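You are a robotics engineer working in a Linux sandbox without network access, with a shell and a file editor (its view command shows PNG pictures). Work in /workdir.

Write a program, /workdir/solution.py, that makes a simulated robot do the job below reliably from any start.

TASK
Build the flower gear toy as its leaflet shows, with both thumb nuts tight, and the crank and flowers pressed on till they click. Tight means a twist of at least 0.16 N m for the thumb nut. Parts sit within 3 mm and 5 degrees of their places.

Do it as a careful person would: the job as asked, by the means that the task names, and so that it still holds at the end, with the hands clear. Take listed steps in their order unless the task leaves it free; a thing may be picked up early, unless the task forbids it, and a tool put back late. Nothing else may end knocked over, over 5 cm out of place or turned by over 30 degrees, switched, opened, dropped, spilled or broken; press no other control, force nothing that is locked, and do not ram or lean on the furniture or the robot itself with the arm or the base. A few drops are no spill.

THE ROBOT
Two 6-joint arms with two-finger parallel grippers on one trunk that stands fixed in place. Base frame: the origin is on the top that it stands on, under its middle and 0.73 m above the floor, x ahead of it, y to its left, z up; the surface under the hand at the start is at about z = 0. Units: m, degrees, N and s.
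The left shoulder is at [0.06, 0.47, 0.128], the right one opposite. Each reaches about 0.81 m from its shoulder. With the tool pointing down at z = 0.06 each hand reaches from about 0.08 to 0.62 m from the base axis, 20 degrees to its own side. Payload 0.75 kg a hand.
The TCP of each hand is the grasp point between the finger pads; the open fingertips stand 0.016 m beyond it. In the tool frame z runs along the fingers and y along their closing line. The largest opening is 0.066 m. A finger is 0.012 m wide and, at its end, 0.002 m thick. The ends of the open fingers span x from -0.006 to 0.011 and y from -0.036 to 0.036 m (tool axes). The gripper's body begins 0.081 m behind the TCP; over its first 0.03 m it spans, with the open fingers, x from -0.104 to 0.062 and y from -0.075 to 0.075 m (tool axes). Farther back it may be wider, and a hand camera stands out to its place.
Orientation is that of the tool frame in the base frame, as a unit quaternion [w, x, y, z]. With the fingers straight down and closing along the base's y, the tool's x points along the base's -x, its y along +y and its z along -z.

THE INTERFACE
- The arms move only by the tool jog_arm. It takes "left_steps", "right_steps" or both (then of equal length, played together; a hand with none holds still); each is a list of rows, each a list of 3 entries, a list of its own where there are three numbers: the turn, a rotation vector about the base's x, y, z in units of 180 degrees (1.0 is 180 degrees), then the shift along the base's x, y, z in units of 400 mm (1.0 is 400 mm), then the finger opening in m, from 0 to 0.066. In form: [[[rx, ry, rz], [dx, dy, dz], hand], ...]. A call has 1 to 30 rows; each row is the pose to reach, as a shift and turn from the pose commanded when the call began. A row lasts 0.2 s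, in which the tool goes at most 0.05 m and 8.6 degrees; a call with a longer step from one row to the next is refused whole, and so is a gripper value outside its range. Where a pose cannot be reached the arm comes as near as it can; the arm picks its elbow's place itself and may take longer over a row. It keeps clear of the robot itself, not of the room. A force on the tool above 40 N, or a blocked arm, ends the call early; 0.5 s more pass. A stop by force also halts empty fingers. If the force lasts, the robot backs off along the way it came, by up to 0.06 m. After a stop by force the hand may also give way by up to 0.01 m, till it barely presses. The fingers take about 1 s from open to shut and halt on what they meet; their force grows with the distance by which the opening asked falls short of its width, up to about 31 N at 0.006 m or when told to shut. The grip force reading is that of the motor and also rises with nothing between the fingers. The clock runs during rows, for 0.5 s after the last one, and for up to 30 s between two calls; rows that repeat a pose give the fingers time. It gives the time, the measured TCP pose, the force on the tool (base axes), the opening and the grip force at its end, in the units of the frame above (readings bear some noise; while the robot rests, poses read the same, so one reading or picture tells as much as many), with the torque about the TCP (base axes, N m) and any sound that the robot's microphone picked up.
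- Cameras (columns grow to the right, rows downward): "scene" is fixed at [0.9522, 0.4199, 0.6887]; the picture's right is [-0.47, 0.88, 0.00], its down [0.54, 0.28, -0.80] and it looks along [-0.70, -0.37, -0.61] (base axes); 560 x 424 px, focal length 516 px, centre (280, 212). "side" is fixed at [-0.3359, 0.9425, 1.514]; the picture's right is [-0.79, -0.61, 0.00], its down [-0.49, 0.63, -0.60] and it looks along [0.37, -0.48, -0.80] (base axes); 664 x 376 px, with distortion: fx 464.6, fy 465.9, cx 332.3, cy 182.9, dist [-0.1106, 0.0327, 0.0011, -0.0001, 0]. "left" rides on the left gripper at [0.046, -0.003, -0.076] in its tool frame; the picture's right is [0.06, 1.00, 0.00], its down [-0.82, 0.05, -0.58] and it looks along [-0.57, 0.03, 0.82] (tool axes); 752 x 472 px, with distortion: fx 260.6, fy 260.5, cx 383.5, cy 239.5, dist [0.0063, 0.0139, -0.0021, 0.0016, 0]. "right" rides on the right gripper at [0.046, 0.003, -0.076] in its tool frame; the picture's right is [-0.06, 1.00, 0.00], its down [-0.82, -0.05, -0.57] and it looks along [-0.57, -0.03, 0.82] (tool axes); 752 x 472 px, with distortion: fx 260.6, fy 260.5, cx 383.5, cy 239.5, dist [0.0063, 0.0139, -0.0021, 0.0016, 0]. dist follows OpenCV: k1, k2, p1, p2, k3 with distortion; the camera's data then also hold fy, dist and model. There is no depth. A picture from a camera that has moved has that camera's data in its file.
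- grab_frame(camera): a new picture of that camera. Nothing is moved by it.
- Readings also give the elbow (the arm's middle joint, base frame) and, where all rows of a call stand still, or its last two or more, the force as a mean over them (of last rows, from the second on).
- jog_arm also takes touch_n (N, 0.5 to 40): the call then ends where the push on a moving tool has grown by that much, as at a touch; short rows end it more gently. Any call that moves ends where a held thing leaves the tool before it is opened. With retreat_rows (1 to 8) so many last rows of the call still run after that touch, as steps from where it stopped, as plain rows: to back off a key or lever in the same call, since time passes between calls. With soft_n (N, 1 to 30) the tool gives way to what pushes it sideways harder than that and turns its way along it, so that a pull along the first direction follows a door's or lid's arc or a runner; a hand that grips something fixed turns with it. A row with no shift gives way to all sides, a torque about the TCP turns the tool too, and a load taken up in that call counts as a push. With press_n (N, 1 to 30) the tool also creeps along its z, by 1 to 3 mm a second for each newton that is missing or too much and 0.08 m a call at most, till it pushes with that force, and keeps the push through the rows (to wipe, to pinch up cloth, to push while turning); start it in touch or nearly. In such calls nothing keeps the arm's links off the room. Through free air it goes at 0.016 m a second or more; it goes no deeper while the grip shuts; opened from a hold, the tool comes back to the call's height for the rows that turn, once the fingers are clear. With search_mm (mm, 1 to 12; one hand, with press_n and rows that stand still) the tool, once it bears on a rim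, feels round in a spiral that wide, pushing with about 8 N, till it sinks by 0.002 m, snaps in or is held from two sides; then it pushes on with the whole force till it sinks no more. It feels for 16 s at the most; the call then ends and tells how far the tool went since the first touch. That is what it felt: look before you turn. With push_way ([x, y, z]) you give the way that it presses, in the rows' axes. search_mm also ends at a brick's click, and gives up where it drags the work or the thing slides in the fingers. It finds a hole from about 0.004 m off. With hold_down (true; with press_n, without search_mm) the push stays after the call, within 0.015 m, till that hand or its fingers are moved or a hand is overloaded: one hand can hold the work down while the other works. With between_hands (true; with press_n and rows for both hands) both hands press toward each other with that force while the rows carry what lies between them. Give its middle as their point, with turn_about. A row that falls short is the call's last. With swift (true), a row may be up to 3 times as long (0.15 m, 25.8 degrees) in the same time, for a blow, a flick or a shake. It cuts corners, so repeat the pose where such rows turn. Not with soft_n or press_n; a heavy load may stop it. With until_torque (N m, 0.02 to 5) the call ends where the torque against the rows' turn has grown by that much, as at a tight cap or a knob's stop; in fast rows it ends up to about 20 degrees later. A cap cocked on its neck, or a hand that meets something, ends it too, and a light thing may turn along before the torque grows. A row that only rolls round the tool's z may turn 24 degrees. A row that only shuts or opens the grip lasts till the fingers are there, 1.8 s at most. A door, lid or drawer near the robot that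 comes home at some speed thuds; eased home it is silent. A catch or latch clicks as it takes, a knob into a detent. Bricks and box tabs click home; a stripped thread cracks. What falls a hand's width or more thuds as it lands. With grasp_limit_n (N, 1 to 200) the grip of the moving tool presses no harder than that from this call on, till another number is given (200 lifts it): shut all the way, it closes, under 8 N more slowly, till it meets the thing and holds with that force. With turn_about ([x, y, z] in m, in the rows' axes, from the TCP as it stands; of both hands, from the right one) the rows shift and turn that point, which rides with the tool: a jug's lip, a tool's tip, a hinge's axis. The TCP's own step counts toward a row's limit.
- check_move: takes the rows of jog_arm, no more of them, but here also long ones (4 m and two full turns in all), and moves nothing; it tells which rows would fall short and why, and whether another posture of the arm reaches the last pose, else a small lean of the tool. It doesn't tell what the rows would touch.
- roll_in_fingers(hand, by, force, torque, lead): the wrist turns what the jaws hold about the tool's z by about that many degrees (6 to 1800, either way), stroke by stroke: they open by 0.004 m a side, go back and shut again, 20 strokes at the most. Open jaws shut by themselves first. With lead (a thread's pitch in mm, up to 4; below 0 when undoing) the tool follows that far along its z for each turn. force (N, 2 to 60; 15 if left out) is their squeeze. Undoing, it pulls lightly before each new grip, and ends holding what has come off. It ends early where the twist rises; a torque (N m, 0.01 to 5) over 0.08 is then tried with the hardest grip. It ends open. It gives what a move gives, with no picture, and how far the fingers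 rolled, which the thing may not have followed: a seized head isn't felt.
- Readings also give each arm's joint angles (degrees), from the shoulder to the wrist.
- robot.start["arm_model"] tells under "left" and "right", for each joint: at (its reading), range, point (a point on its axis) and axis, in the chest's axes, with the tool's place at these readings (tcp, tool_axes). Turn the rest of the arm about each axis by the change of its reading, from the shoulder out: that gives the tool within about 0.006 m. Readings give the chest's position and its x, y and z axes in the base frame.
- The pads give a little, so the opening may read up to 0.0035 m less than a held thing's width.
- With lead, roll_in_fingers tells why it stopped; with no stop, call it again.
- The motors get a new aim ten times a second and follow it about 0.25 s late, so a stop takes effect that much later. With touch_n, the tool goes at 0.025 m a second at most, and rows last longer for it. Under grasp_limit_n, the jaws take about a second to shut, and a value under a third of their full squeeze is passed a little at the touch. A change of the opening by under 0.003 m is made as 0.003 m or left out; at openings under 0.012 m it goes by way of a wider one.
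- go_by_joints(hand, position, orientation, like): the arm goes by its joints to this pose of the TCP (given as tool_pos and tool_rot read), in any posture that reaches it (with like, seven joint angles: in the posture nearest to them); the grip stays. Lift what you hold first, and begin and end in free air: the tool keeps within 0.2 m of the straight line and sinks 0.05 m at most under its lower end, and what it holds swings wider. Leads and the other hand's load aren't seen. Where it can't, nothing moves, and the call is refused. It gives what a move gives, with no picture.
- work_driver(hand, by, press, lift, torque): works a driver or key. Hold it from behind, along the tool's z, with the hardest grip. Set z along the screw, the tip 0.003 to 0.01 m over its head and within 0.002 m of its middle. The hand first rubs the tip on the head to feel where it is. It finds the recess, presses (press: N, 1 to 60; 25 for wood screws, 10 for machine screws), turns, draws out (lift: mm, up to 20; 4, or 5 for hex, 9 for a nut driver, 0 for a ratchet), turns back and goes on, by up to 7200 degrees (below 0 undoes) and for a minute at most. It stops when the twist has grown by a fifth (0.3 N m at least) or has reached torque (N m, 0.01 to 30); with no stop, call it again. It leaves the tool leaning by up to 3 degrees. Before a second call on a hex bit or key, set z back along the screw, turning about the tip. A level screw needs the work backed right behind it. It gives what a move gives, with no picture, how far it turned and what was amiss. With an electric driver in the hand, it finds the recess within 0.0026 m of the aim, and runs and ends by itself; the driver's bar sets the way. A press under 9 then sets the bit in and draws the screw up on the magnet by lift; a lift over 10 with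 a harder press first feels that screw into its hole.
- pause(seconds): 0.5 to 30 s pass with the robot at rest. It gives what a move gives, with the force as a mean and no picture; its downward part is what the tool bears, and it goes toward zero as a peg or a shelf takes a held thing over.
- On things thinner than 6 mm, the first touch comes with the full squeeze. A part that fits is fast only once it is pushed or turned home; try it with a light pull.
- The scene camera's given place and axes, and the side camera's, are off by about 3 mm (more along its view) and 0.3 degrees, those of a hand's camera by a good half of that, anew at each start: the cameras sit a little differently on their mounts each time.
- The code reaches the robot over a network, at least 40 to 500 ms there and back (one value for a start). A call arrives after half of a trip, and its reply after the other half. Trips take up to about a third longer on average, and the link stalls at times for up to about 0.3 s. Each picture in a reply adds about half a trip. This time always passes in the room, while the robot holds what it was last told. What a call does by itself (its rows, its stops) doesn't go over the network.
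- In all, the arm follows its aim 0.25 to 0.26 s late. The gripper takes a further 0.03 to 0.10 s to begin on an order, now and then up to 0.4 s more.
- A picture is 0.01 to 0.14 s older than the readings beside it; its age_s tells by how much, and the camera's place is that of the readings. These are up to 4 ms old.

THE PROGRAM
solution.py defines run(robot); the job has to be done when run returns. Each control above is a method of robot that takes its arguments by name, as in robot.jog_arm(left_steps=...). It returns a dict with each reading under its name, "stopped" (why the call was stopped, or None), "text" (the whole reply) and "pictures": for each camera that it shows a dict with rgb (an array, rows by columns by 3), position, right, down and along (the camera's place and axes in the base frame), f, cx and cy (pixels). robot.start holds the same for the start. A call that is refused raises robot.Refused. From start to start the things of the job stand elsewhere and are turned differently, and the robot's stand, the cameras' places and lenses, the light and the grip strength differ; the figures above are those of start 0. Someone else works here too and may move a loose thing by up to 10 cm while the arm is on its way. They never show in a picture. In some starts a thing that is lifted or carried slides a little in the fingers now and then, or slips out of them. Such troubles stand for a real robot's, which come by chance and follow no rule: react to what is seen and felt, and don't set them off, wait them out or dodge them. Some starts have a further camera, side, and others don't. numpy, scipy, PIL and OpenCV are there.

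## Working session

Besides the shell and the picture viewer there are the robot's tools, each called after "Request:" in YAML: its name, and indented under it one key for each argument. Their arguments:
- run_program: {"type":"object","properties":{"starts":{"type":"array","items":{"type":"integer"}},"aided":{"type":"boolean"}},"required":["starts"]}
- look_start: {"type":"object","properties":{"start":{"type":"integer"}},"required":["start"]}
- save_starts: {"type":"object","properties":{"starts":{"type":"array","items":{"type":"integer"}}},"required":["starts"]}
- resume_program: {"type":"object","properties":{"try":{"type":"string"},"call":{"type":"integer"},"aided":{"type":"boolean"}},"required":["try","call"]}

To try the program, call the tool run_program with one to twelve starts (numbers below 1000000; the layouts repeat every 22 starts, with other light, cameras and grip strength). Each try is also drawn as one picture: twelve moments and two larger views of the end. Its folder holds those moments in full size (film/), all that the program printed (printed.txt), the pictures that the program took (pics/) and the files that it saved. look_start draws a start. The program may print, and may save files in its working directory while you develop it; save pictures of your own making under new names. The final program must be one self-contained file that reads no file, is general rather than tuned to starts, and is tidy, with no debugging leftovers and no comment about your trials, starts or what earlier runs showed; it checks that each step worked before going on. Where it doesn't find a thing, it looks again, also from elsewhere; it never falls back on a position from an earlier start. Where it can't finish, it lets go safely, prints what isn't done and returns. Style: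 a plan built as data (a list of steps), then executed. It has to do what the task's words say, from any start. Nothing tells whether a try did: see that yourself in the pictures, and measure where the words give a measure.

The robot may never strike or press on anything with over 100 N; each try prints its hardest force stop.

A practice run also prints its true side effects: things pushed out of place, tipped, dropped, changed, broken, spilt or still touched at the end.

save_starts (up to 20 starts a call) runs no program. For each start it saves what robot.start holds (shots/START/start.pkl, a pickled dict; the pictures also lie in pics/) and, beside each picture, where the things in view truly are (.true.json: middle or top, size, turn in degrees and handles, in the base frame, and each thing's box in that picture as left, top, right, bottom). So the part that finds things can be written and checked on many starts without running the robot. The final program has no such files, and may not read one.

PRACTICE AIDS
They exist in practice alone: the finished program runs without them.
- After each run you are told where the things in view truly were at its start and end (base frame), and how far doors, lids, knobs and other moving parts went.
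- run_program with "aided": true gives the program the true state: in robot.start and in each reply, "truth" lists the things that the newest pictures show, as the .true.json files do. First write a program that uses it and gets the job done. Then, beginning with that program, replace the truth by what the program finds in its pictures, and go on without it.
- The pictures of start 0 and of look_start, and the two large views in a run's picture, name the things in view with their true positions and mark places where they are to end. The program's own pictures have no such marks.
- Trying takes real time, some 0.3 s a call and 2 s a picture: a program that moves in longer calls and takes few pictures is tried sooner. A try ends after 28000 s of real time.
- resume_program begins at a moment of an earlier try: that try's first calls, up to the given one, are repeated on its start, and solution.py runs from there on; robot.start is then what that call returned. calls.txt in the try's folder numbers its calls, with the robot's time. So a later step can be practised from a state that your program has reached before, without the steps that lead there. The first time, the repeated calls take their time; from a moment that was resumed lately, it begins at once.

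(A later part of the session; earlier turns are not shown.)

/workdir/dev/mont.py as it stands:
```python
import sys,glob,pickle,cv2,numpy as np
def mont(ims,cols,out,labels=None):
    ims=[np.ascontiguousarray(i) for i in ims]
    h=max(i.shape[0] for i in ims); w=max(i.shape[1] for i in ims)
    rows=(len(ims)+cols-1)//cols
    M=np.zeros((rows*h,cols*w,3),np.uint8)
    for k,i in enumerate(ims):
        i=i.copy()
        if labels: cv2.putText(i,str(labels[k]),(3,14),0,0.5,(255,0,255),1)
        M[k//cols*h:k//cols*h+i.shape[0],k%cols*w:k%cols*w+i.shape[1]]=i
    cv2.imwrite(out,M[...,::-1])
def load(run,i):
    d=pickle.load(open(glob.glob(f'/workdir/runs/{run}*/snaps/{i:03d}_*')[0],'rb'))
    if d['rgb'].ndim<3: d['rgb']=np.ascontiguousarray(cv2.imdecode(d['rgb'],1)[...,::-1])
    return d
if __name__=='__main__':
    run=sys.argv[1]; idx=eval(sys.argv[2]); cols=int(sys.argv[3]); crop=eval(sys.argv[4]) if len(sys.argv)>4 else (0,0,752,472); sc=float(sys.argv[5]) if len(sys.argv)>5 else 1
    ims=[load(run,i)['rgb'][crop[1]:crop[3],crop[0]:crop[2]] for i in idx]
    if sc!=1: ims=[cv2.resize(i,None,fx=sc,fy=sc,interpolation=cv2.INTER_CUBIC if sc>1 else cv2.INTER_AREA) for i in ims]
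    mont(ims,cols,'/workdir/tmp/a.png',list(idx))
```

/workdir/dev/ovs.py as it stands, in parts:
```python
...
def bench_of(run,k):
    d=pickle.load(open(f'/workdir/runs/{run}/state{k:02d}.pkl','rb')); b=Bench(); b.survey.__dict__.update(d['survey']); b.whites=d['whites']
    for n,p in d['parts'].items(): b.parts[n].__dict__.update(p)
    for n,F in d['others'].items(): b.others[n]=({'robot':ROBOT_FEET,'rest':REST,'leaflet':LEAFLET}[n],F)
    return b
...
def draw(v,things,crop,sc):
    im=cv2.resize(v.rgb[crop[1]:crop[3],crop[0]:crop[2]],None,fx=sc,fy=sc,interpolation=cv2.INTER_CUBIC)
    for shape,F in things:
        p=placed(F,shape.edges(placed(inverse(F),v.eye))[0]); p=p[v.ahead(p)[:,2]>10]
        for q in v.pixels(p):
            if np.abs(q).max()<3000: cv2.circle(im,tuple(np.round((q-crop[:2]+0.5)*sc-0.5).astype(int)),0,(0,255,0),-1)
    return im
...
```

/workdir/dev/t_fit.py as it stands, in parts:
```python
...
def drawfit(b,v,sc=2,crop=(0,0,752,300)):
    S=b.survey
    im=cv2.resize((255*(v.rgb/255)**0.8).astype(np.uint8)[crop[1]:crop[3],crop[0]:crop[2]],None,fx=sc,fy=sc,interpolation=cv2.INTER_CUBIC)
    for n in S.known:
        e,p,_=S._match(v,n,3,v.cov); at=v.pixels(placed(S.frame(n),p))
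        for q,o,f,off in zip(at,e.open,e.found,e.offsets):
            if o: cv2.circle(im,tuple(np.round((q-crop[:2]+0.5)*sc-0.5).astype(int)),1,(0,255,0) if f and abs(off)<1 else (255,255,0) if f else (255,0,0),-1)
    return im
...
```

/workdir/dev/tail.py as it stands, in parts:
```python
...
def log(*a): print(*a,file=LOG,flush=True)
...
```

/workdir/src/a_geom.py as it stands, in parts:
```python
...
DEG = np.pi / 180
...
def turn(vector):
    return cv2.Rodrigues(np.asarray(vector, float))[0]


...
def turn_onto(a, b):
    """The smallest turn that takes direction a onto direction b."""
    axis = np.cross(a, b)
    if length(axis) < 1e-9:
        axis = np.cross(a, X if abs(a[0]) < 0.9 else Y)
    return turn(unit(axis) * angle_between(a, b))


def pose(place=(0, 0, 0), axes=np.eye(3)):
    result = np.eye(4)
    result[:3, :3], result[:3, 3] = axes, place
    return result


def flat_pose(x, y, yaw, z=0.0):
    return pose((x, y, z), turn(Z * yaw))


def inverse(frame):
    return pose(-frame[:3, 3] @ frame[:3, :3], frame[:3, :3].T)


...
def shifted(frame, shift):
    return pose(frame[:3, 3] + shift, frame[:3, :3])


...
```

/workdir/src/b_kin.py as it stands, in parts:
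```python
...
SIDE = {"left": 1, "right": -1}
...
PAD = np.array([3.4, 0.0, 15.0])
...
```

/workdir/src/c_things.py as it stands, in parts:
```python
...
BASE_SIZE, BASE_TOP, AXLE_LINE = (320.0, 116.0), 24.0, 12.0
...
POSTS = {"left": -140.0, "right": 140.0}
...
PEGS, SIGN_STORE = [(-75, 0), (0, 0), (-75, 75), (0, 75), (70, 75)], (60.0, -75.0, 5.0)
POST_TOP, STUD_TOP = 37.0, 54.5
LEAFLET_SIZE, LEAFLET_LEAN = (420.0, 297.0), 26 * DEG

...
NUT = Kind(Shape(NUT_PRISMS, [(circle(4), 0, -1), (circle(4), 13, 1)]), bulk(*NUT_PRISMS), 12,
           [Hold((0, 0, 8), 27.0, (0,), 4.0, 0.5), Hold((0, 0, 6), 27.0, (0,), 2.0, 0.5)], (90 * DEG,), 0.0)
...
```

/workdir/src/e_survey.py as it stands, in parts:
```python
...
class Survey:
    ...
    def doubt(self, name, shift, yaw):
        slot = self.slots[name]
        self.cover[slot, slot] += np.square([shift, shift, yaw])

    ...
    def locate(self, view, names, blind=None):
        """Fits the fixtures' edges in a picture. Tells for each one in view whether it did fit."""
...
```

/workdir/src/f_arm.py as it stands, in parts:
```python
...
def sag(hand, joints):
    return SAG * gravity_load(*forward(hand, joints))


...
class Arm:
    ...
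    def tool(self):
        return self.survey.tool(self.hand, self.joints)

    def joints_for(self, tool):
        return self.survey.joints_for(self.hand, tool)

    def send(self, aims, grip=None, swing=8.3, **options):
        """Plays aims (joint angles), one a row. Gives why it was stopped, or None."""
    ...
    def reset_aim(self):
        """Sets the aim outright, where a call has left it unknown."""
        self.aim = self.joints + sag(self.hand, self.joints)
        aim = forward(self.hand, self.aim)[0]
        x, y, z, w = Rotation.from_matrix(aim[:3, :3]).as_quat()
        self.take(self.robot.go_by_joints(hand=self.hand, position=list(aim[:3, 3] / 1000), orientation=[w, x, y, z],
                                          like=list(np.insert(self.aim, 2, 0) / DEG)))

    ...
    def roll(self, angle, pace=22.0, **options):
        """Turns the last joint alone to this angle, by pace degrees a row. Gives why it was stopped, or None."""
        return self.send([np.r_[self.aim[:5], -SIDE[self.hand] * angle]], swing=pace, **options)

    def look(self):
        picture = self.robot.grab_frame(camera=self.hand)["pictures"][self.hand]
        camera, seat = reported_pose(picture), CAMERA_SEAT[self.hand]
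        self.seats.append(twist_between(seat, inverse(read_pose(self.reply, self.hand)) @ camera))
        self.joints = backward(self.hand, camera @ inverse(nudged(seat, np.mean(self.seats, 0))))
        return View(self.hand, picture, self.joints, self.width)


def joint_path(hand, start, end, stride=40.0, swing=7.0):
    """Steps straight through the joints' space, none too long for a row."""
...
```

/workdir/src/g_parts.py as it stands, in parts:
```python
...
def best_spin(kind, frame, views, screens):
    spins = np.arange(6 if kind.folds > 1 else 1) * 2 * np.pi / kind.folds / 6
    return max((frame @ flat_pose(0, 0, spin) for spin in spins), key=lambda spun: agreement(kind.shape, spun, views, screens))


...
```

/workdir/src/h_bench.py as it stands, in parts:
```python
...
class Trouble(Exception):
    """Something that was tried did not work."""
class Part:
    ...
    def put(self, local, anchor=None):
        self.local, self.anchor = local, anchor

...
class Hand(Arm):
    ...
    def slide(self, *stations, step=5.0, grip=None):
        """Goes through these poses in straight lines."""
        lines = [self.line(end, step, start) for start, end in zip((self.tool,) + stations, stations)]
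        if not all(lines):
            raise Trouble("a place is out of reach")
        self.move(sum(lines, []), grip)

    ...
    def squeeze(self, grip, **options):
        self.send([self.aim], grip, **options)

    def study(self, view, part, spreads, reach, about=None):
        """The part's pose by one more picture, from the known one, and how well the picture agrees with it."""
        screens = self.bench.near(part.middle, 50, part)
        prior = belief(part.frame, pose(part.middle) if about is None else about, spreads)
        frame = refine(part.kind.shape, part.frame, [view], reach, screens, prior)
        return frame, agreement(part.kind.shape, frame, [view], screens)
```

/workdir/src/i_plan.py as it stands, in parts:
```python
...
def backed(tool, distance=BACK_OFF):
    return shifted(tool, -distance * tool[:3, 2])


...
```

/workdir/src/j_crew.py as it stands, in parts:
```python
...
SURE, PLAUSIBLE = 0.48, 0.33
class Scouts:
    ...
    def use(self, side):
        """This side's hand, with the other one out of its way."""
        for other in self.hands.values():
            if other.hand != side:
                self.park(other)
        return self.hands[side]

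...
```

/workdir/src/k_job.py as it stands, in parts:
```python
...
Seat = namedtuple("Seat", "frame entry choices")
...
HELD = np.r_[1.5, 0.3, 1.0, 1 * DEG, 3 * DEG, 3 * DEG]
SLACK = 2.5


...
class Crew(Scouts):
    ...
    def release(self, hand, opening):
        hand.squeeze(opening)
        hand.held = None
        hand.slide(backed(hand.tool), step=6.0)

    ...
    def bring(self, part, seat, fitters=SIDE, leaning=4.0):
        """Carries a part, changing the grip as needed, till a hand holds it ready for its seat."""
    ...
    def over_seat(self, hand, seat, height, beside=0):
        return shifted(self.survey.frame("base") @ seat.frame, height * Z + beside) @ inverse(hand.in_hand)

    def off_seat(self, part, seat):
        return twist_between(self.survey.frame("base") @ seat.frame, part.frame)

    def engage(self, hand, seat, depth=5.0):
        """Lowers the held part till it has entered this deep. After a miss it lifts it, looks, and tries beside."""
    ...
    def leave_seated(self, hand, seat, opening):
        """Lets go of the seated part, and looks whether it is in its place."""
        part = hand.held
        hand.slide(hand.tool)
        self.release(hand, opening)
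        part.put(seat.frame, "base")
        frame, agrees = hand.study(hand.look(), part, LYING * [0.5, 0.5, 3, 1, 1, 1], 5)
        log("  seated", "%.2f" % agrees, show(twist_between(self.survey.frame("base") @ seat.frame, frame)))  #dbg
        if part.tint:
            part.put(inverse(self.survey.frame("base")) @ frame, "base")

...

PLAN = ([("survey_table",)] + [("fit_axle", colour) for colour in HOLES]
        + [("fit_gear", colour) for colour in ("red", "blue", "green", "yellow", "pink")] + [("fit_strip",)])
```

```bash
cd /workdir; grep -v 'look ' runs/023_start2/log.txt
```

```text
    back 285 t 496.9 real 2 [-0.12 -0.01  4.11] [0.4, 0.8, 2.5] [-0.12, 0.1, -0.01] 35.0 J6 -154.6 -155.0 base [282.84 -26.14 -89.64]
   nut 0.8049218701373465 [ 0.07 -0.17  7.12  0.12  0.39  3.66]
    centred 287 t 498.5 real 4 [ 0.8  -0.65  6.71] [7.4, 7.0, -0.5] [-0.12, 0.19, -0.01] 35.0 J6 -154.4 -154.2 base [281.93 -26.25 -89.25]
    shut 288 t 499.4 real 5 [-0.09 -0.98  6.96] [5.8, 7.3, -0.5] [-0.14, 0.29, 0.01] 26.9 J6 -154.2 -154.2 base [281.93 -26.25 -89.25]
    rolled None 289 t 504.2 real 16 [ 0.58 -3.07  5.85] [4.1, 6.8, 0.3] [-0.33, 0.28, 0.05] 26.9 J6 154.5 155.0 base [281.93 -26.25 -89.25]
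    back 291 t 508.8 real 19 [ 1.69 -2.04  6.58] [2.4, 1.7, -2.1] [-0.08, 0.15, -0.07] 34.7 J6 -154.6 -155.0 base [281.93 -26.25 -89.25]
   nut 0.801962223573754 [ 0.03 -0.14  6.16  0.1   0.21 26.98]
    centred 293 t 510.3 real 20 [0.21 0.07 6.78] [-3.6, -4.7, -0.5] [-0.25, 0.13, 0.03] 34.7 J6 -154.6 -154.5 base [280.86 -27.   -89.8 ]
    shut 294 t 511.2 real 22 [-0.61  0.02  6.93] [-2.0, -3.2, 0.3] [-0.03, 0.02, 0.0] 26.200000000000003 J6 -154.6 -154.5 base [280.86 -27.   -89.8 ]
    rolled None 295 t 514.8 real 31 [-2.52 -1.15  5.79] [-4.3, -5.2, 0.3] [0.02, -0.16, 0.04] 25.2 J6 154.4 155.0 base [280.86 -27.   -89.8 ]
    back 297 t 519.4 real 34 [-2.51  0.08  6.39] [-1.0, -0.4, -0.8] [0.07, 0.01, -0.02] 35.0 J6 -154.8 -155.0 base [280.86 -27.   -89.8 ]
   nut 0.8133170871554404 [ 0.09 -0.2   5.21 -0.26  0.09 -1.17]
    centred 299 t 521.1 real 36 [ 0.34 -0.67  3.48] [4.4, 6.1, 0.5] [-0.03, 0.19, -0.03] 35.0 J6 -155.0 -154.6 base [278.57 -27.2  -89.62]
    shut 300 t 522.1 real 38 [-0.14 -1.3   3.64] [5.2, 6.4, -1.0] [-0.14, 0.15, 0.03] 24.8 J6 -154.9 -154.6 base [278.57 -27.2  -89.62]
    rolled None 301 t 525.6 real 46 [ 0.85 -2.66  2.51] [3.5, 4.6, 0.6] [-0.02, 0.29, 0.07] 24.8 J6 154.5 155.0 base [278.57 -27.2  -89.62]
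    back 303 t 530.2 real 50 [ 1.53 -2.15  2.77] [1.8, 2.4, -0.7] [-0.11, 0.17, -0.02] 35.0 J6 -154.6 -155.0 base [278.57 -27.2  -89.62]
   nut 0.7461691827763479 [ 0.08 -0.13  4.19  0.14  0.13 19.27]
    centred 305 t 531.7 real 52 [-1.1   0.59  4.72] [6.1, 8.8, -0.5] [-0.14, 0.13, 0.0] 35.0 J6 -154.7 -154.4 base [278.94 -27.71 -90.68]
    shut 306 t 532.7 real 53 [-0.91  0.66  4.71] [5.6, 6.6, -0.3] [-0.2, 0.06, 0.06] 25.5 J6 -154.7 -154.4 base [278.94 -27.71 -90.68]
    rolled None 307 t 536.2 real 61 [-1.57 -1.81  4.07] [4.2, 6.4, -0.3] [-0.21, 0.18, -0.01] 25.2 J6 154.6 155.0 base [278.94 -27.71 -90.68]
    back 309 t 540.8 real 65 [-0.15 -1.37  4.67] [0.1, 1.2, -2.3] [0.22, -0.15, -0.01] 35.3 J6 -154.7 -155.0 base [278.94 -27.71 -90.68]
   nut 0.7449703939194091 [ 0.04 -0.12  2.98 -0.06  0.32  7.44]
    centred 311 t 542.3 real 67 [ 0.35 -0.01  3.01] [0.7, 0.9, 2.8] [-0.07, 0.15, -0.04] 35.3 J6 -154.5 -154.3 base [276.99 -28.29 -90.81]
    shut 312 t 543.3 real 69 [-0.53  0.18  2.88] [2.2, 2.8, 3.8] [-0.19, 0.06, 0.1] 25.9 J6 -154.6 -154.3 base [276.99 -28.29 -90.81]
    rolled None 313 t 546.9 real 78 [-0.72 -0.85  1.94] [1.3, 2.4, 0.0] [-0.13, 0.02, 0.01] 25.2 J6 154.3 155.0 base [276.99 -28.29 -90.81]
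    back 315 t 551.4 real 81 [ 1.29 -1.01  0.83] [0.5, -0.3, 1.2] [0.05, 0.0, -0.04] 35.0 J6 -154.5 -155.0 base [276.99 -28.29 -90.81]
   nut 0.7548188265936797 [ 0.03 -0.18  1.86  0.11  0.11 22.62]
    centred 317 t 552.8 real 83 [-0.14 -0.5   0.86] [-0.3, -0.9, 1.7] [-0.19, 0.24, 0.02] 35.0 J6 -154.8 -154.9 base [277.15 -28.86 -91.27]
    shut 318 t 554.1 real 85 [-0.68 -0.06  0.78] [0.3, -1.1, 0.2] [-0.16, 0.16, -0.01] 25.5 J6 -154.7 -154.9 base [277.15 -28.86 -91.27]
    rolled None 319 t 557.7 real 93 [-1.22 -0.99  0.01] [0.2, 0.7, -0.2] [-0.11, -0.06, 0.06] 25.2 J6 154.2 155.0 base [277.15 -28.86 -91.27]
    back 321 t 562.2 real 97 [-0.26 -0.91  0.33] [-2.4, -3.5, -0.1] [0.05, 0.07, -0.06] 35.3 J6 -154.4 -155.0 base [277.15 -28.86 -91.27]
   nut 0.8003180129359151 [ 0.03 -0.09  0.89  0.22  0.14  8.85]
    centred 323 t 563.4 real 98 [ 0.05 -0.08  0.38] [3.4, 4.3, 1.0] [-0.09, 0.21, -0.01] 35.3 J6 -154.5 -154.5 base [277.34 -28.82 -91.64]
    shut 324 t 564.4 real 100 [-0.52  0.01  0.41] [2.8, 4.8, 1.7] [-0.22, 0.18, 0.01] 25.9 J6 -154.5 -154.5 base [277.34 -28.82 -91.64]
call 324
   >> 325 jog_arm stopped in row 12 (right hand): the torque grew by the amount asked; the commanded pose is now the measured one
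    slow stopped in row 12 (right hand): the torque grew by the amount asked; the commanded pose is now the measured one 325 t 567.8 real 108 [-0.2   0.7  -0.02] [2.4, 1.8, -0.4] [-0.17, 0.21, -0.03] 25.5 J6 -114.6 -114.6 base [277.34 -28.82 -91.64]
    step 326 t 568.5 real 110 [-0.27  0.72 -0.02] [2.0, 2.4, 0.6] [-0.27, 0.27, 0.16] 25.5 J6 -114.7 -113.1 base [277.34 -28.82 -91.64]
    step 327 t 569.3 real 112 [-0.19  0.7  -0.1 ] [2.5, 1.4, 1.1] [-0.15, 0.27, 0.3] 25.5 J6 -114.2 -111.6 base [277.34 -28.82 -91.64]
    step 328 t 570.1 real 114 [-0.16  0.67 -0.13] [2.3, 2.8, 1.3] [-0.2, 0.22, 0.33] 25.5 J6 -112.9 -110.1 base [277.34 -28.82 -91.64]
    step 329 t 571.0 real 117 [-0.15  0.7  -0.12] [2.7, 1.1, 1.3] [-0.14, 0.24, 0.36] 25.5 J6 -111.6 -108.6 base [277.34 -28.82 -91.64]
    step 330 t 571.7 real 119 [-0.13  0.71 -0.12] [3.1, 1.3, 0.9] [-0.22, 0.27, 0.37] 25.5 J6 -110.3 -107.1 base [277.34 -28.82 -91.64]
    step 331 t 572.6 real 121 [-0.11  0.64 -0.08] [3.0, 1.2, 1.6] [-0.16, 0.26, 0.43] 25.5 J6 -109.2 -105.6 base [277.34 -28.82 -91.64]
    looked 332 t 572.6 real 122 [0.54 1.35 0.12] [3.0, 1.2, 1.6] [-0.16, 0.26, 0.43] 25.5 J6 -109.3 -105.6 base [277.46 -28.76 -91.81]
   nut 0.7922035352578805 [-0.04  0.05  0.33  0.84  0.19 18.63]
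```

```bash
cd /workdir; python3 - <<'E'
p='src/f_arm.py'; s=open(p).read()
s=s.replace('''        return self.send([np.r_[self.aim[:5], -SIDE[self.hand] * angle]], swing=pace, **options)
''','''        return self.send([np.r_[self.aim[:5], -SIDE[self.hand] * angle]], swing=pace, **options)

    def relax(self, grip=None):
        """Lets the joints' springs go slack where the arm stands."""
        self.send([self.joints + sag(self.hand, self.joints)], grip)

    @property
    def twist(self):
        """The torque with which the tool turns clockwise."""
        return float(self.reply[self.hand + "_moment"] @ self.tool[:3, 2])
''')
open(p,'w').write(s)
p='src/c_things.py'; s=open(p).read()
s=s.replace("POST_TOP, STUD_TOP = 37.0, 54.5\n","POST_TOP, NUT_SEAT, STUD_TOP, THREAD_PITCH, THREAD_LENGTH = 37.0, 44.4, 54.5, 1.25, 7.6\nHUB_TOP, SPIGOT_TOP = 49.6, 58.0\n")
open(p,'w').write(s)
p='src/k_job.py'; s=open(p).read()
s=s.replace('''SLACK = 2.5
''','''SLACK, STROKE, TIGHT = 2.5, 155 * DEG, 0.3
''')
s=s.replace('''        hand.slide(hand.tool)
        self.release(hand, opening)''','''        hand.relax()
        self.release(hand, opening)''')
s=s.replace('''

PLAN = (''','''
    def start_nut(self, side):
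        """Sets a nut on its stud with the wrist wound back, and gives it the first turn."""
        part = self.parts[f"{side} nut"]
        seat = Seat(pose((POSTS[side], AXLE_LINE, NUT_SEAT)), STUD_TOP - NUT_SEAT, 12)
        hand, leg, seat = self.bring(part, seat, [side], 400.0)
        spare = STROKE - SIDE[side] * hand.joints_for(self.over_seat(hand, seat, 0))[5]
        seat = seat._replace(frame=seat.frame @ flat_pose(0, 0, spare - 10 * DEG))
        for _ in range(3):
            self.engage(hand, seat, 1.3)
            start, before = hand.rolled, self.off_seat(part, seat)[2]
            if hand.roll(STROKE, 12.0, until_torque=0.15):
                hand.reset_aim()
            height = self.off_seat(part, seat)[2]
            log("  first turn", before, height, hand.rolled / DEG)  #dbg
            self.survey.doubt("base", 1.5, 0.5 * DEG)
            if hand.rolled > STROKE - 10 * DEG and height < min(THREAD_LENGTH + 0.3, before - 0.4):
                hand.relax()
                hand.squeeze(leg.opening[1])
                hand.held = None
                return part.put(shifted(seat.frame, (THREAD_LENGTH - THREAD_PITCH * (hand.rolled - start) / (2 * np.pi)) * Z), "base")
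            hand.roll(start - 10 * DEG, 12.0)
        raise Trouble(f"the {part.name} does not take the thread")

    def see_nut(self, hand, part):
        """How high a nut stands above its seat."""
        self.survey.doubt("base", 1.5, 0.5 * DEG)
        view = hand.look()
        part.put(inverse(self.survey.frame("base")) @ best_spin(NUT, part.frame, [view], []), "base")
        frame, agrees = hand.study(view, part, np.r_[0.3, 0.3, 1.0, 1 * DEG, 1 * DEG, 10 * DEG], 4)
        log("  nut", "%.2f" % agrees, part.local[2, 3] - NUT_SEAT, frame[2, 3] - NUT_SEAT)  #dbg
        if agrees < PLAUSIBLE:
            part.put(None)
            raise Trouble(f"the {part.name} is not on its stud")
        part.local[2, 3] = frame[2, 3]
        return frame[2, 3] - NUT_SEAT

    def tighten_nut(self, side):
        """Runs a nut down stroke by stroke, the last of the way slowly, and tries its twist."""
        part, hand = self.parts[f"{side} nut"], self.use(side)
        hold = NUT.holds[0]
        for _ in range(14):
            hand.roll(-STROKE)
            height = self.see_nut(hand, part)
            axes = turn_onto(hand.tool[:3, 2], -Z) @ hand.tool[:3, :3]
            hand.slide(pose(part.frame[:3, 3] + (hold.centre[2] + PAD[2] - hold.reach) * Z, axes), step=1.0)
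            hand.relax(0)
            quick = min((height - 1.0) / THREAD_PITCH * 2 * np.pi - STROKE, STROKE)
            stopped = quick > 30 * DEG - STROKE and hand.roll(quick, until_torque=0.15)
            if not stopped and quick < STROKE:
                stopped = hand.roll(STROKE, 4.0, until_torque=0.1)
            part.local[2, 3] -= THREAD_PITCH * (hand.rolled + STROKE) / (2 * np.pi)
            log("  stroke", height, hand.rolled / DEG, stopped, hand.twist, hand.width)  #dbg
            for _ in range(6 if stopped else 0):
                hand.roll(hand.rolled + 3.2 * DEG, 4.0)
                log("   twist", hand.rolled / DEG, hand.twist)  #dbg
                if hand.twist > TIGHT:
                    hand.relax()
                    self.release(hand, hold.width + 8)
                    hand.slide(shifted(hand.tool, -15 * Z))  #dbg
                    if self.see_nut(hand, part) < 1.2:
                        return
                    raise Trouble(f"the {part.name} binds above its seat")
            hand.relax(hold.width + 8)
        raise Trouble(f"the {part.name} does not get tight")


PLAN = (''')
s=s.replace('''+ [("fit_strip",)])''','''+ [("fit_strip",)]
        + [(action, side) for side in ("right", "left") for action in ("start_nut", "tighten_nut")])''')
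s=s.replace("                    hand.slide(shifted(hand.tool, -15 * Z))  #dbg\n","")
open(p,'w').write(s)
E
python3 dev/build.py resume=019_start2:12
```

```text
1877 lines
```

Request:
resume_program:
  try: "019_start2"
  call: 263

```text
start 2: the program ran to its end; ended at 656 s after 150 calls; force stops 0; side effects: none; picture: runs/024_start2/film.png
truly, at the start (base frame, m): gear toy base middle [0.28, -0.025, 0.027], turned -90.0 degrees; green hub gear middle [0.287, 0.243, 0.034], turned -85.0 degrees; red hub gear middle [0.39, 0.393, 0.034], turned 67.0 degrees; yellow hub gear middle [0.28, 0.356, 0.034], turned -51.0 degrees; blue hub gear middle [0.371, 0.193, 0.034], turned 33.0 degrees; pink hub gear middle [0.373, 0.295, 0.034], turned -17.0 degrees; bridge strip middle [0.4, -0.025, 0.018], turned -90.0 degrees; gift sign middle [0.235, -0.4, 0.026], turned -90.0 degrees; green crank middle [0.38, -0.179, 0.008], turned -98.0 degrees; red flower middle [0.391, -0.356, 0.028], turned -135.0 degrees; yellow flower middle [0.303, -0.438, 0.028], turned -135.0 degrees; blue flower middle [0.33, -0.375, 0.028], turned 41.0 degrees; pink flower middle [0.276, -0.298, 0.028], turned -90.0 degrees; thumb nut middle [0.185, -0.221, 0.007], turned -46.0 degrees; thumb nut middle [0.204, -0.329, 0.024], turned -15.0 degrees; bridge rest middle [0.4, -0.025, 0.007], turned -90.0 degrees
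truly, at the end (base frame, m): gear toy base middle [0.272, -0.028, 0.027], turned -93.0 degrees; green hub gear middle [0.289, 0.065, 0.041], turned -109.0 degrees; red hub gear middle [0.286, 0.014, 0.041], turned 15.0 degrees; yellow hub gear middle [0.283, -0.035, 0.041], turned -77.0 degrees; blue hub gear middle [0.28, -0.08, 0.041], turned 6.0 degrees; pink hub gear middle [0.278, -0.123, 0.041], turned -75.0 degrees; bridge strip middle [0.283, -0.029, 0.041], turned -93.0 degrees; gift sign middle [0.235, -0.4, 0.026], turned -90.0 degrees; green crank middle [0.38, -0.179, 0.008], turned -98.0 degrees; red flower middle [0.391, -0.356, 0.028], turned -135.0 degrees; yellow flower middle [0.303, -0.438, 0.028], turned -135.0 degrees; blue flower middle [0.33, -0.375, 0.028], turned 41.0 degrees; pink flower middle [0.276, -0.298, 0.028], turned -90.0 degrees; thumb nut middle [0.185, -0.221, 0.007], turned -46.0 degrees; thumb nut middle [0.275, -0.169, 0.051], turned 102.0 degrees; flower board middle [0.31, -0.34, 0.012], turned -90.0 degrees
FAILED at step 13 tighten_nut ['right'] Trouble('the right nut does not get tight')
```

```bash
cd /workdir; grep -v 'look ' runs/024_start2/log.txt
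```

```text
STEP 12 start_nut ['right'] call 263 t 459.9 real 0 cpu 0
  plan 4.0 1 legs, checks 2
 leg right hold 27.0 from [ 211.36 -330.     16.76] tilt0 yaw58 to [ 296.63 -165.11   44.4 ] tilt0 yaw60 (40.0, 35.0)
  before 0.73 [-1.46  0.41  0.64  1.69 -0.13  2.37]
  grasp [0.35 0.27 0.09 0.03 0.07 0.18] width 25.2 27.0
  held 0.75 [-1.26 -0.3  -0.55  0.35  0.99 -1.56]
  held 0.76 [-0.02 -0.02 -0.06  0.08 -0.08 -0.46]
  peck [-0. -0.] [-0.18 -1.12 10.17 -0.03 -0.34 -0.26] [-3.4, -5.5, 17.3]
  held 0.74 [-0.24  0.02 -0.19  0.07 -0.52 -0.87]
  peck [-0.   0.3] [-0.56 -0.5   7.67 -0.18 -0.06 -0.17] [-4.6, -8.0, 13.4]
  first turn 7.672285383705017 5.858113790136841 154.41880571187576
STEP 13 tighten_nut ['right'] call 279 t 495.7 real 58 cpu 1
  nut 0.76 6.571345736983808 6.55164327690219
  stroke 6.55164327690219 154.31791710879924 None -0.020312678103213886 25.2
  nut 0.79 5.477622731385523 5.650298267170477
  stroke 5.650298267170477 154.28945000697718 None -0.059983782066265666 25.2
  nut 0.75 4.576376565757364 4.482235069547578
  stroke 4.482235069547578 154.3278935363737 None -0.050331214936068895 25.2
  nut 0.81 3.4081798836573896 3.3900284430845673
  stroke 3.3900284430845673 154.38979255754248 None -0.04947898911932809 25.2
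  nut 0.75 2.315758330037532 2.256002541686705
  stroke 2.256002541686705 154.64010066103913 None 0.018551319486151425 26.200000000000003
  nut 0.75 1.1808633032803186 1.4256464335566434
  stroke 1.4256464335566434 153.11130093677798 None -0.23185833039884227 26.599999999999998
  nut 0.83 0.3558155275261612 0.14120252704542935
   >> 322 jog_arm stopped in row 3 (right hand): the torque grew by the amount asked; the commanded pose is now the measured one
  stroke 0.14120252704542935 -152.48179332120569 stopped in row 3 (right hand): the torque grew by the amount asked; the commanded pose is now the measured one 0.2702668924526368 26.9
   twist -152.5180465259735 -0.19951254026433943
   twist -152.39710833187718 -0.20983519299799003
   twist -152.2818319626499 -0.17988459933250475
   twist -152.1694548787383 -0.1598408430388082
   twist -152.07671569242734 -0.19988086662245197
   twist -152.01189320936635 -0.1799003904932408
  nut 0.84 0.13245875385516825 0.33129880675835466
   >> 334 jog_arm stopped in row 3 (right hand): the torque grew by the amount asked; the commanded pose is now the measured one
  stroke 0.33129880675835466 -156.59586438910495 stopped in row 3 (right hand): the torque grew by the amount asked; the commanded pose is now the measured one 0.16986614100403266 26.599999999999998
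   twist -156.59586438910495 -0.2712029470078808
   twist -156.40597645432538 -0.2511874248799156
   twist -156.2634796089179 -0.2312251554323233
   twist -156.09505845004986 -0.23127090625917254
   twist -155.94273692093432 -0.26137646688450483
   twist -155.81321012928572 -0.29092918262460044
  nut 0.82 0.33684000255385627 0.2691566899297868
   >> 346 jog_arm stopped in row 3 (right hand): the torque grew by the amount asked; the commanded pose is now the measured one
  stroke 0.2691566899297868 -156.00210976211193 stopped in row 3 (right hand): the torque grew by the amount asked; the commanded pose is now the measured one 0.18923464797955128 26.599999999999998
   twist -155.98205270669965 -0.30104799310427616
   twist -155.76497035630865 -0.31087365109244747
   twist -155.60510002410328 -0.30089600530514826
   twist -155.5014063949984 -0.2509113725828797
   twist -155.28726510494585 -0.361619616378423
   twist -155.07978555580104 -0.3116345714622973
  nut 0.80 0.27263623771488454 0.2188908364635722
   >> 358 jog_arm stopped in row 3 (right hand): the torque grew by the amount asked; the commanded pose is now the measured one
  stroke 0.2188908364635722 -155.76095041279441 stopped in row 3 (right hand): the torque grew by the amount asked; the commanded pose is now the measured one 0.1103444500956445 26.599999999999998
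   twist -155.7641247534816 -0.24976974942637287
   twist -155.59559465073997 -0.22974023154688156
   twist -155.51405488328433 -0.24000041151786627
   twist -155.36187616299847 -0.2798956649831265
   twist -155.19317593599638 -0.2898948559945044
   twist -155.08940536963567 -0.21994302885980715
  nut 0.80 0.22153302539687303 0.14674605356999137
   >> 370 jog_arm stopped in row 3 (right hand): the torque grew by the amount asked; the commanded pose is now the measured one
  stroke 0.14674605356999137 -157.61570021087215 stopped in row 3 (right hand): the torque grew by the amount asked; the commanded pose is now the measured one 0.009805701088726282 25.9
   twist -157.5019628504353 -0.39022644882531843
   twist -157.191276734728 -0.3901301938974234
   twist -156.9958123229378 -0.38052112768476054
   twist -156.6651323279347 -0.3906591645691534
   twist -156.38309508811105 -0.4207308662828732
   twist -156.18446550360937 -0.41057660525333456
  nut 0.78 0.15582834596884965 0.21175564808009995
   >> 382 jog_arm stopped in row 3 (right hand): the torque grew by the amount asked; the commanded pose is now the measured one
  stroke 0.21175564808009995 -155.5109829421029 stopped in row 3 (right hand): the torque grew by the amount asked; the commanded pose is now the measured one -0.03020036598754462 25.9
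   twist -155.06377358672597 -0.3684955815317011
   twist -154.82084554301306 -0.440682987655971
   twist -154.61326895328685 -0.4606458191442195
   twist -154.39636961453064 -0.44984673746173526
   twist -154.16969019918056 -0.4404057002816881
   twist -153.96986753442482 -0.3600286921673778
  nut 0.77 0.21352989440681824 0.2672301369015173
   >> 394 jog_arm stopped in row 3 (right hand): the torque grew by the amount asked; the commanded pose is now the measured one
  stroke 0.2672301369015173 -154.87852185971957 stopped in row 3 (right hand): the torque grew by the amount asked; the commanded pose is now the measured one -0.01994536461176511 25.5
   twist -154.80438001779473 -0.390172073766287
   twist -154.55800209749782 -0.38025551465858515
   twist -154.2763818116177 -0.3601236079468624
   twist -154.09911175781482 -0.3903357869460628
   twist -153.89150945953446 -0.3701993051148976
   twist -153.59875831976936 -0.41043879440843756
  nut 0.77 0.2668083378033046 0.2040356876242626
   >> 406 jog_arm stopped in row 3 (right hand): the torque grew by the amount asked; the commanded pose is now the measured one
  stroke 0.2040356876242626 -155.38874575929933 stopped in row 3 (right hand): the torque grew by the amount asked; the commanded pose is now the measured one 0.049910672171154115 25.5
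   twist -154.98809921661643 -0.3795784940254018
   twist -154.74207568436165 -0.40075710126358965
   twist -154.49623774960574 -0.4603605496769255
   twist -154.28873116328433 -0.3904684467106241
   twist -154.0216466736793 -0.3904417237590036
   twist -153.79944777617115 -0.41069097720336895
Traceback (most recent call last):
  File "solution.py", line 1871, in run
    (crew.do if hasattr(crew,'do') else lambda n,*a:getattr(crew,n)(*a))(name,*args)
    ~~~~~~~~~~~~~~~~~~~~~~~~~~~~~~~~~~~~~~~~~~~~~~~~~~~~~~~~~~~~~~~~~~~~^^^^^^^^^^^^
  File "solution.py", line 1871, in <lambda>
    (crew.do if hasattr(crew,'do') else lambda n,*a:getattr(crew,n)(*a))(name,*args)
                                                    ~~~~~~~~~~~~~~~^^^^
  File "solution.py", line 1820, in tighten_nut
    raise Trouble(f"the {part.name} does not get tight")
<run_path>.Trouble: the right nut does not get tight
```

```bash
cd /workdir; python3 - <<'E'
p='src/f_arm.py'; s=open(p).read()
s=s.replace('return float(self.reply[self.hand + "_moment"] @ self.tool[:3, 2])','return float(-self.tool[:3, 2] @ self.reply[self.hand + "_moment"])')
open(p,'w').write(s)
p='src/k_job.py'; s=open(p).read()
a=s.index("    def tighten_nut"); b=s.index("PLAN = (")
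s=s[:a]+'''    def wrench(self, hand):
        """Winds the wrist up, little by little, against a nut that has stopped. Tells whether it bore the twist."""
        twists = [0.0]
        while len(twists) < 16 and np.mean(twists[-2:]) < TIGHT:
            hand.roll(-SIDE[hand.hand] * hand.aim[5] + 1.0 * DEG)
            twists.append(hand.twist)
        log("   twists", np.array(twists), hand.rolled / DEG)  #dbg
        return np.mean(twists[-2:]) >= TIGHT

    def tighten_nut(self, side):
        """Runs a nut down stroke by stroke, the last of the way slowly, and tries its twist."""
        part, hand = self.parts[f"{side} nut"], self.use(side)
        hold = NUT.holds[0]
        for _ in range(14):
            hand.roll(-STROKE)
            height = self.see_nut(hand, part)
            axes = turn_onto(hand.tool[:3, 2], -Z) @ hand.tool[:3, :3]
            hand.slide(pose(part.frame[:3, 3] + (hold.centre[2] + PAD[2] - hold.reach) * Z, axes), step=1.0)
            hand.relax(0)
            quick = min((height - 0.9) / THREAD_PITCH * 2 * np.pi - STROKE, STROKE)
            stopped = quick > 30 * DEG - STROKE and hand.roll(quick, until_torque=0.15)
            if not stopped and quick < STROKE:
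                stopped = hand.roll(STROKE - 10 * DEG, 4.0, until_torque=0.1)
            part.local[2, 3] -= THREAD_PITCH * (hand.rolled + STROKE) / (2 * np.pi)
            log("  stroke", height, hand.rolled / DEG, stopped, hand.twist, hand.width)  #dbg
            tight = (stopped or hand.twist > 0.17) and self.wrench(hand)
            hand.squeeze(hold.width + 8)
            if stopped:
                hand.reset_aim()
            if tight:
                hand.slide(backed(hand.tool), step=6.0)
                if self.see_nut(hand, part) > 1.2:
                    raise Trouble(f"the {part.name} binds above its seat")
                return
        raise Trouble(f"the {part.name} does not get tight")


'''+s[b:]
open(p,'w').write(s)
E
python3 dev/build.py resume=024_start2:13
```

```text
1885 lines
```

Request:
resume_program:
  try: "024_start2"
  call: 279

```text
start 2: the program ran to its end; ended at 703 s after 108 calls; force stops 0; side effects: none; picture: runs/025_start2/film.png
truly, at the start (base frame, m): gear toy base middle [0.28, -0.025, 0.027], turned -90.0 degrees; green hub gear middle [0.287, 0.243, 0.034], turned -85.0 degrees; red hub gear middle [0.39, 0.393, 0.034], turned 67.0 degrees; yellow hub gear middle [0.28, 0.356, 0.034], turned -51.0 degrees; blue hub gear middle [0.371, 0.193, 0.034], turned 33.0 degrees; pink hub gear middle [0.373, 0.295, 0.034], turned -17.0 degrees; bridge strip middle [0.4, -0.025, 0.018], turned -90.0 degrees; gift sign middle [0.235, -0.4, 0.026], turned -90.0 degrees; green crank middle [0.38, -0.179, 0.008], turned -98.0 degrees; red flower middle [0.391, -0.356, 0.028], turned -135.0 degrees; yellow flower middle [0.303, -0.438, 0.028], turned -135.0 degrees; blue flower middle [0.33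, -0.375, 0.028], turned 41.0 degrees; pink flower middle [0.276, -0.298, 0.028], turned -90.0 degrees; thumb nut middle [0.185, -0.221, 0.007], turned -46.0 degrees; thumb nut middle [0.204, -0.329, 0.024], turned -15.0 degrees; bridge rest middle [0.4, -0.025, 0.007], turned -90.0 degrees
truly, at the end (base frame, m): gear toy base middle [0.274, -0.025, 0.027], turned -92.0 degrees; green hub gear middle [0.289, 0.068, 0.041], turned -108.0 degrees; red hub gear middle [0.287, 0.017, 0.041], turned 16.0 degrees; yellow hub gear middle [0.286, -0.031, 0.041], turned -76.0 degrees; blue hub gear middle [0.285, -0.077, 0.041], turned 8.0 degrees; pink hub gear middle [0.283, -0.119, 0.041], turned -73.0 degrees; bridge strip middle [0.285, -0.025, 0.041], turned -92.0 degrees; gift sign middle [0.235, -0.4, 0.026], turned -90.0 degrees; green crank middle [0.38, -0.179, 0.008], turned -98.0 degrees; red flower middle [0.391, -0.356, 0.028], turned -135.0 degrees; yellow flower middle [0.303, -0.438, 0.028], turned -135.0 degrees; blue flower middle [0.33, -0.375, 0.028], turned 41.0 degrees; pink flower middle [0.276, -0.298, 0.028], turned -90.0 degrees; thumb nut middle [0.29, 0.115, 0.053], turned 124.0 degrees; thumb nut middle [0.282, -0.165, 0.051], turned 115.0 degrees; gear board middle [0.297, 0.29, 0.009], turned -85.0 degrees
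FAILED at step 15 tighten_nut ['left'] Trouble('the left nut is not on its stud')
```

```bash
cd /workdir; grep -v 'look ' runs/025_start2/log.txt
```

```text
STEP 13 tighten_nut ['right'] call 279 t 495.7 real 0 cpu 1
  nut 0.76 6.571345736983808 6.548380753747438
  stroke 6.548380753747438 154.32312382553044 None 0.050015970813346994 25.2
  nut 0.75 5.474342129353232 5.594623057794493
  stroke 5.594623057794493 154.64013994640482 None 0.010033360681316359 25.5
  nut 0.78 4.519483682980585 4.566779430731216
  stroke 4.566779430731216 154.21315599713694 None 0.060056788959848825 26.599999999999998
  nut 0.73 3.4931226390744783 3.395280768793384
  stroke 3.395280768793384 154.499317203196 None 0.059942011602392334 26.9
  nut 0.77 2.3206303618378143 2.4791029747225295
  stroke 2.4791029747225295 154.40749297111572 None -0.009474789837898541 26.9
  nut 0.79 1.4047714019061388 1.4084756067295316
  stroke 1.4084756067295316 144.2072731501889 None 0.07897914990514507 24.8
  nut 0.75 0.369561463846928 0.43293264179066426
   >> 322 jog_arm stopped in row 10 (right hand): the torque grew by the amount asked; the commanded pose is now the measured one
  stroke 0.43293264179066426 -120.15447815976326 stopped in row 10 (right hand): the torque grew by the amount asked; the commanded pose is now the measured one -0.13027665725401985 26.599999999999998
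   twists [ 0.   -0.    0.13  0.16  0.2   0.26  0.27  0.26  0.35] -115.20737174263282
  nut 0.70 0.31194124651206323 -0.00451682954697219
STEP 14 start_nut ['left'] call 334 t 593.5 real 169 cpu 2
  plan 8.2 2 legs, checks 8
 leg right hold 27.0 from [ 191.08 -221.94    0.25] tilt0 yaw0 to [165.  -0.   0.] tilt0 yaw74 (40.0, 35.0)
  before 0.76 [-1.57 -0.15  0.57  0.78 -0.53  1.22]
  grasp [ 1.48 -0.18 -0.    0.14  0.15 -0.23] width 26.9 27.0
  held 0.83 [ 1.15 -0.09 -0.28  0.25  0.57  0.54]
  laid at 1.617596757498639 [0.6, 3.1, 13.7]
  lies 0.57 [ 1.52  1.98  1.88  4.98 -1.32 -0.68]
  plan 4.2 1 legs, checks 5
 leg left hold 27.0 from [165.69   0.88  -0.86] tilt4 yaw-105 to [294.65 109.61  44.4 ] tilt0 yaw-61 (40.0, 35.0)
  before 0.82 [-0.05 -2.09  1.07 -4.5   1.46  0.47]
  grasp [ 0.8  -0.02 -1.09  0.07 -0.27  0.2 ] width 26.9 27.0
  held 0.80 [-0.84  0.08 -0.34  0.12 -0.83 -3.62]
  held 0.78 [ 0.06 -0.01 -0.09  0.01  0.13 -0.19]
  peck [-0. -0.] [-1.48  0.31  7.99  0.17 -0.   -0.07] [-1.1, 2.5, 13.0]
  first turn 7.991198681685248 6.656173456306966 154.27622715924966
STEP 15 tighten_nut ['left'] call 361 t 653.1 real 233 cpu 3
  nut 0.75 6.574685837754224 7.445819110646994
  stroke 7.445819110646994 154.2662955670384 None 0.06945201599170807 25.2
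  nut 0.80 6.371977806594764 6.143414320715216
  stroke 6.143414320715216 154.2708115900317 None 0.04982757169102089 24.8
  nut 0.79 5.069557336027607 5.119241333128507
  stroke 5.119241333128507 154.35713595424204 None 0.0879632988282017 25.2
  nut 0.76 4.045084611065164 3.9437506845535637
  stroke 3.9437506845535637 154.75336365316568 None 0.011924305315822304 24.8
  nut 0.21 2.8682181718689606 3.2512166302059953
Traceback (most recent call last):
  File "solution.py", line 1879, in run
    (crew.do if hasattr(crew,'do') else lambda n,*a:getattr(crew,n)(*a))(name,*args)
    ~~~~~~~~~~~~~~~~~~~~~~~~~~~~~~~~~~~~~~~~~~~~~~~~~~~~~~~~~~~~~~~~~~~~^^^^^^^^^^^^
  File "solution.py", line 1879, in <lambda>
    (crew.do if hasattr(crew,'do') else lambda n,*a:getattr(crew,n)(*a))(name,*args)
                                                    ~~~~~~~~~~~~~~~^^^^
  File "solution.py", line 1809, in tighten_nut
    height = self.see_nut(hand, part)
  File "solution.py", line 1790, in see_nut
    raise Trouble(f"the {part.name} is not on its stud")
<run_path>.Trouble: the left nut is not on its stud
```

```bash
cd /workdir; tail -22 runs/025_start2/log.txt | head -12; ls runs/025_start2/snaps | tail -3; python3 dev/mont.py 025_start2 "[9,10,11,14,18,19]" 2 "(0,0,752,330)" 1.0
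```

```text
  stroke 6.143414320715216 154.2708115900317 None 0.04982757169102089 24.8
  look 16 {'base': True, 'gear b': True} 6.1
  nut 0.79 5.069557336027607 5.119241333128507
  stroke 5.119241333128507 154.35713595424204 None 0.0879632988282017 25.2
  look 17 {'base': True, 'gear b': True} 2.5
  nut 0.76 4.045084611065164 3.9437506845535637
  stroke 3.9437506845535637 154.75336365316568 None 0.011924305315822304 24.8
  look 18 {'base': True, 'gear b': True} 3.0
  nut 0.21 2.8682181718689606 3.2512166302059953
Traceback (most recent call last):
  File "solution.py", line 1879, in run
    (crew.do if hasattr(crew,'do') else lambda n,*a:getattr(crew,n)(*a))(name,*args)
016_left.pkl
017_left.pkl
018_left.pklTraceback (most recent call last):
  File "/workdir/dev/mont.py", line 18, in <module>
    ims=[load(run,i)['rgb'][crop[1]:crop[3],crop[0]:crop[2]] for i in idx]
         ~~~~^^^^^^^
  File "/workdir/dev/mont.py", line 13, in load
    d=pickle.load(open(glob.glob(f'/workdir/runs/{run}*/snaps/{i:03d}_*')[0],'rb'))
                       ~~~~~~~~~~~~~~~~~~~~~~~~~~~~~~~~~~~~~~~~~~~~~~~~~~^^^
IndexError: list index out of range
```

View /workdir/tmp/a.png

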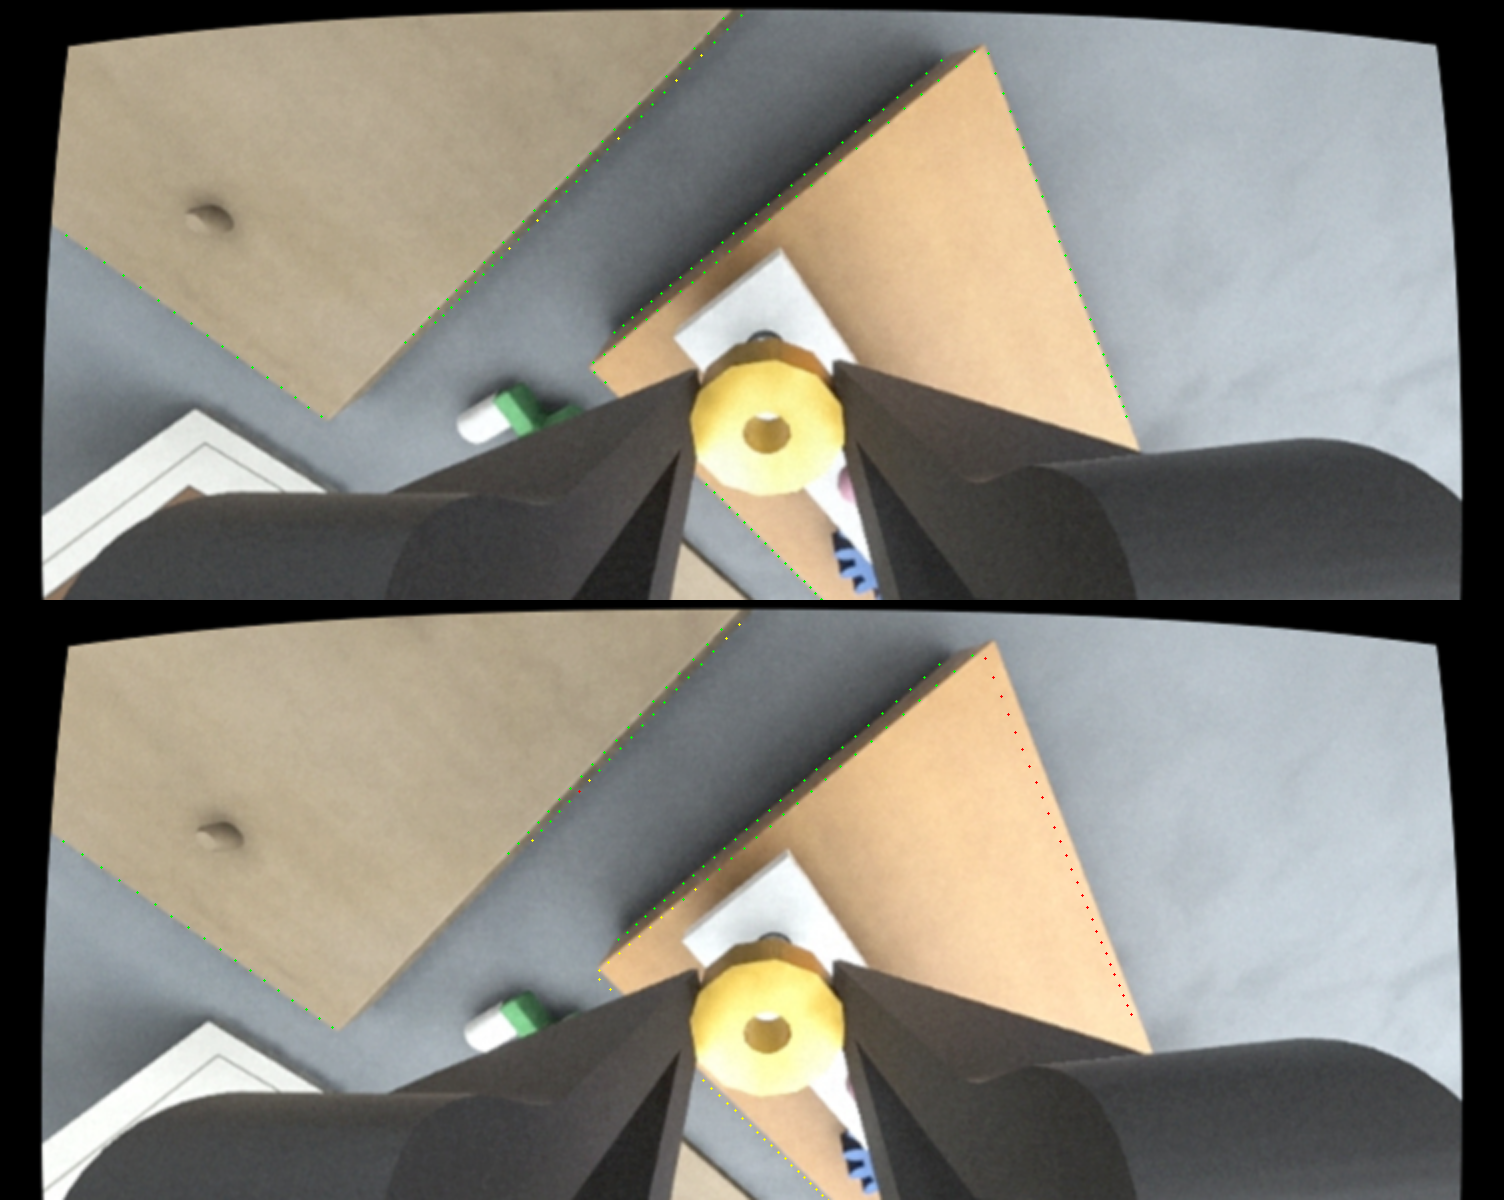

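```bash
cd /workdir/dev; cat > t_nut.py <<'E'
from t_fit import *
run='025_start2'; b=bench_of(run,15); ims=[]; part=b.parts['left nut']
for i,h in ((14,7),(15,6),(16,5),(17,4),(18,3)):
    b.survey.doubt('base',1.5,0.5*DEG); part.local[2,3]=44.4+h
    v=look(b,run,i); print(i,b.survey.locate(v,sorted(b.survey.known),v.cov),v.shares,b.survey.state[b.survey.slots['base']]*[1,1,1/DEG], v.rgb.mean())
    if i>=16: ims.append(draw(v,[(NUT.shape,part.frame)],(150,0,650,280),1.5)); ims.append(drawfit(b,v,1,(0,0,752,420)))
mont(ims,2,'/workdir/tmp/a.png')
E
python3 t_nut.py
```

```text
14 {'base': True, 'gear board': True} {'base': 0.9743589743589743, 'gear board': 0.9} [278.57 -29.97 -91.16] 90.91792038556316
15 {'base': True, 'gear board': True} {'base': 1.0, 'gear board': 0.9444444444444444} [277.46 -30.21 -90.9 ] 93.76200846706335
16 {'base': True, 'gear board': True} {'base': 0.9743589743589743, 'gear board': 0.9473684210526315} [277.22 -30.22 -91.04] 80.67221026415434
17 {'base': True, 'gear board': True} {'base': 0.975, 'gear board': 0.8421052631578947} [276.48 -29.97 -90.63] 82.04485308480587
18 {'base': True, 'gear board': True} {'base': 0.9736842105263158, 'gear board': 1.0} [277.68 -30.02 -90.94] 89.78223513192691
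```

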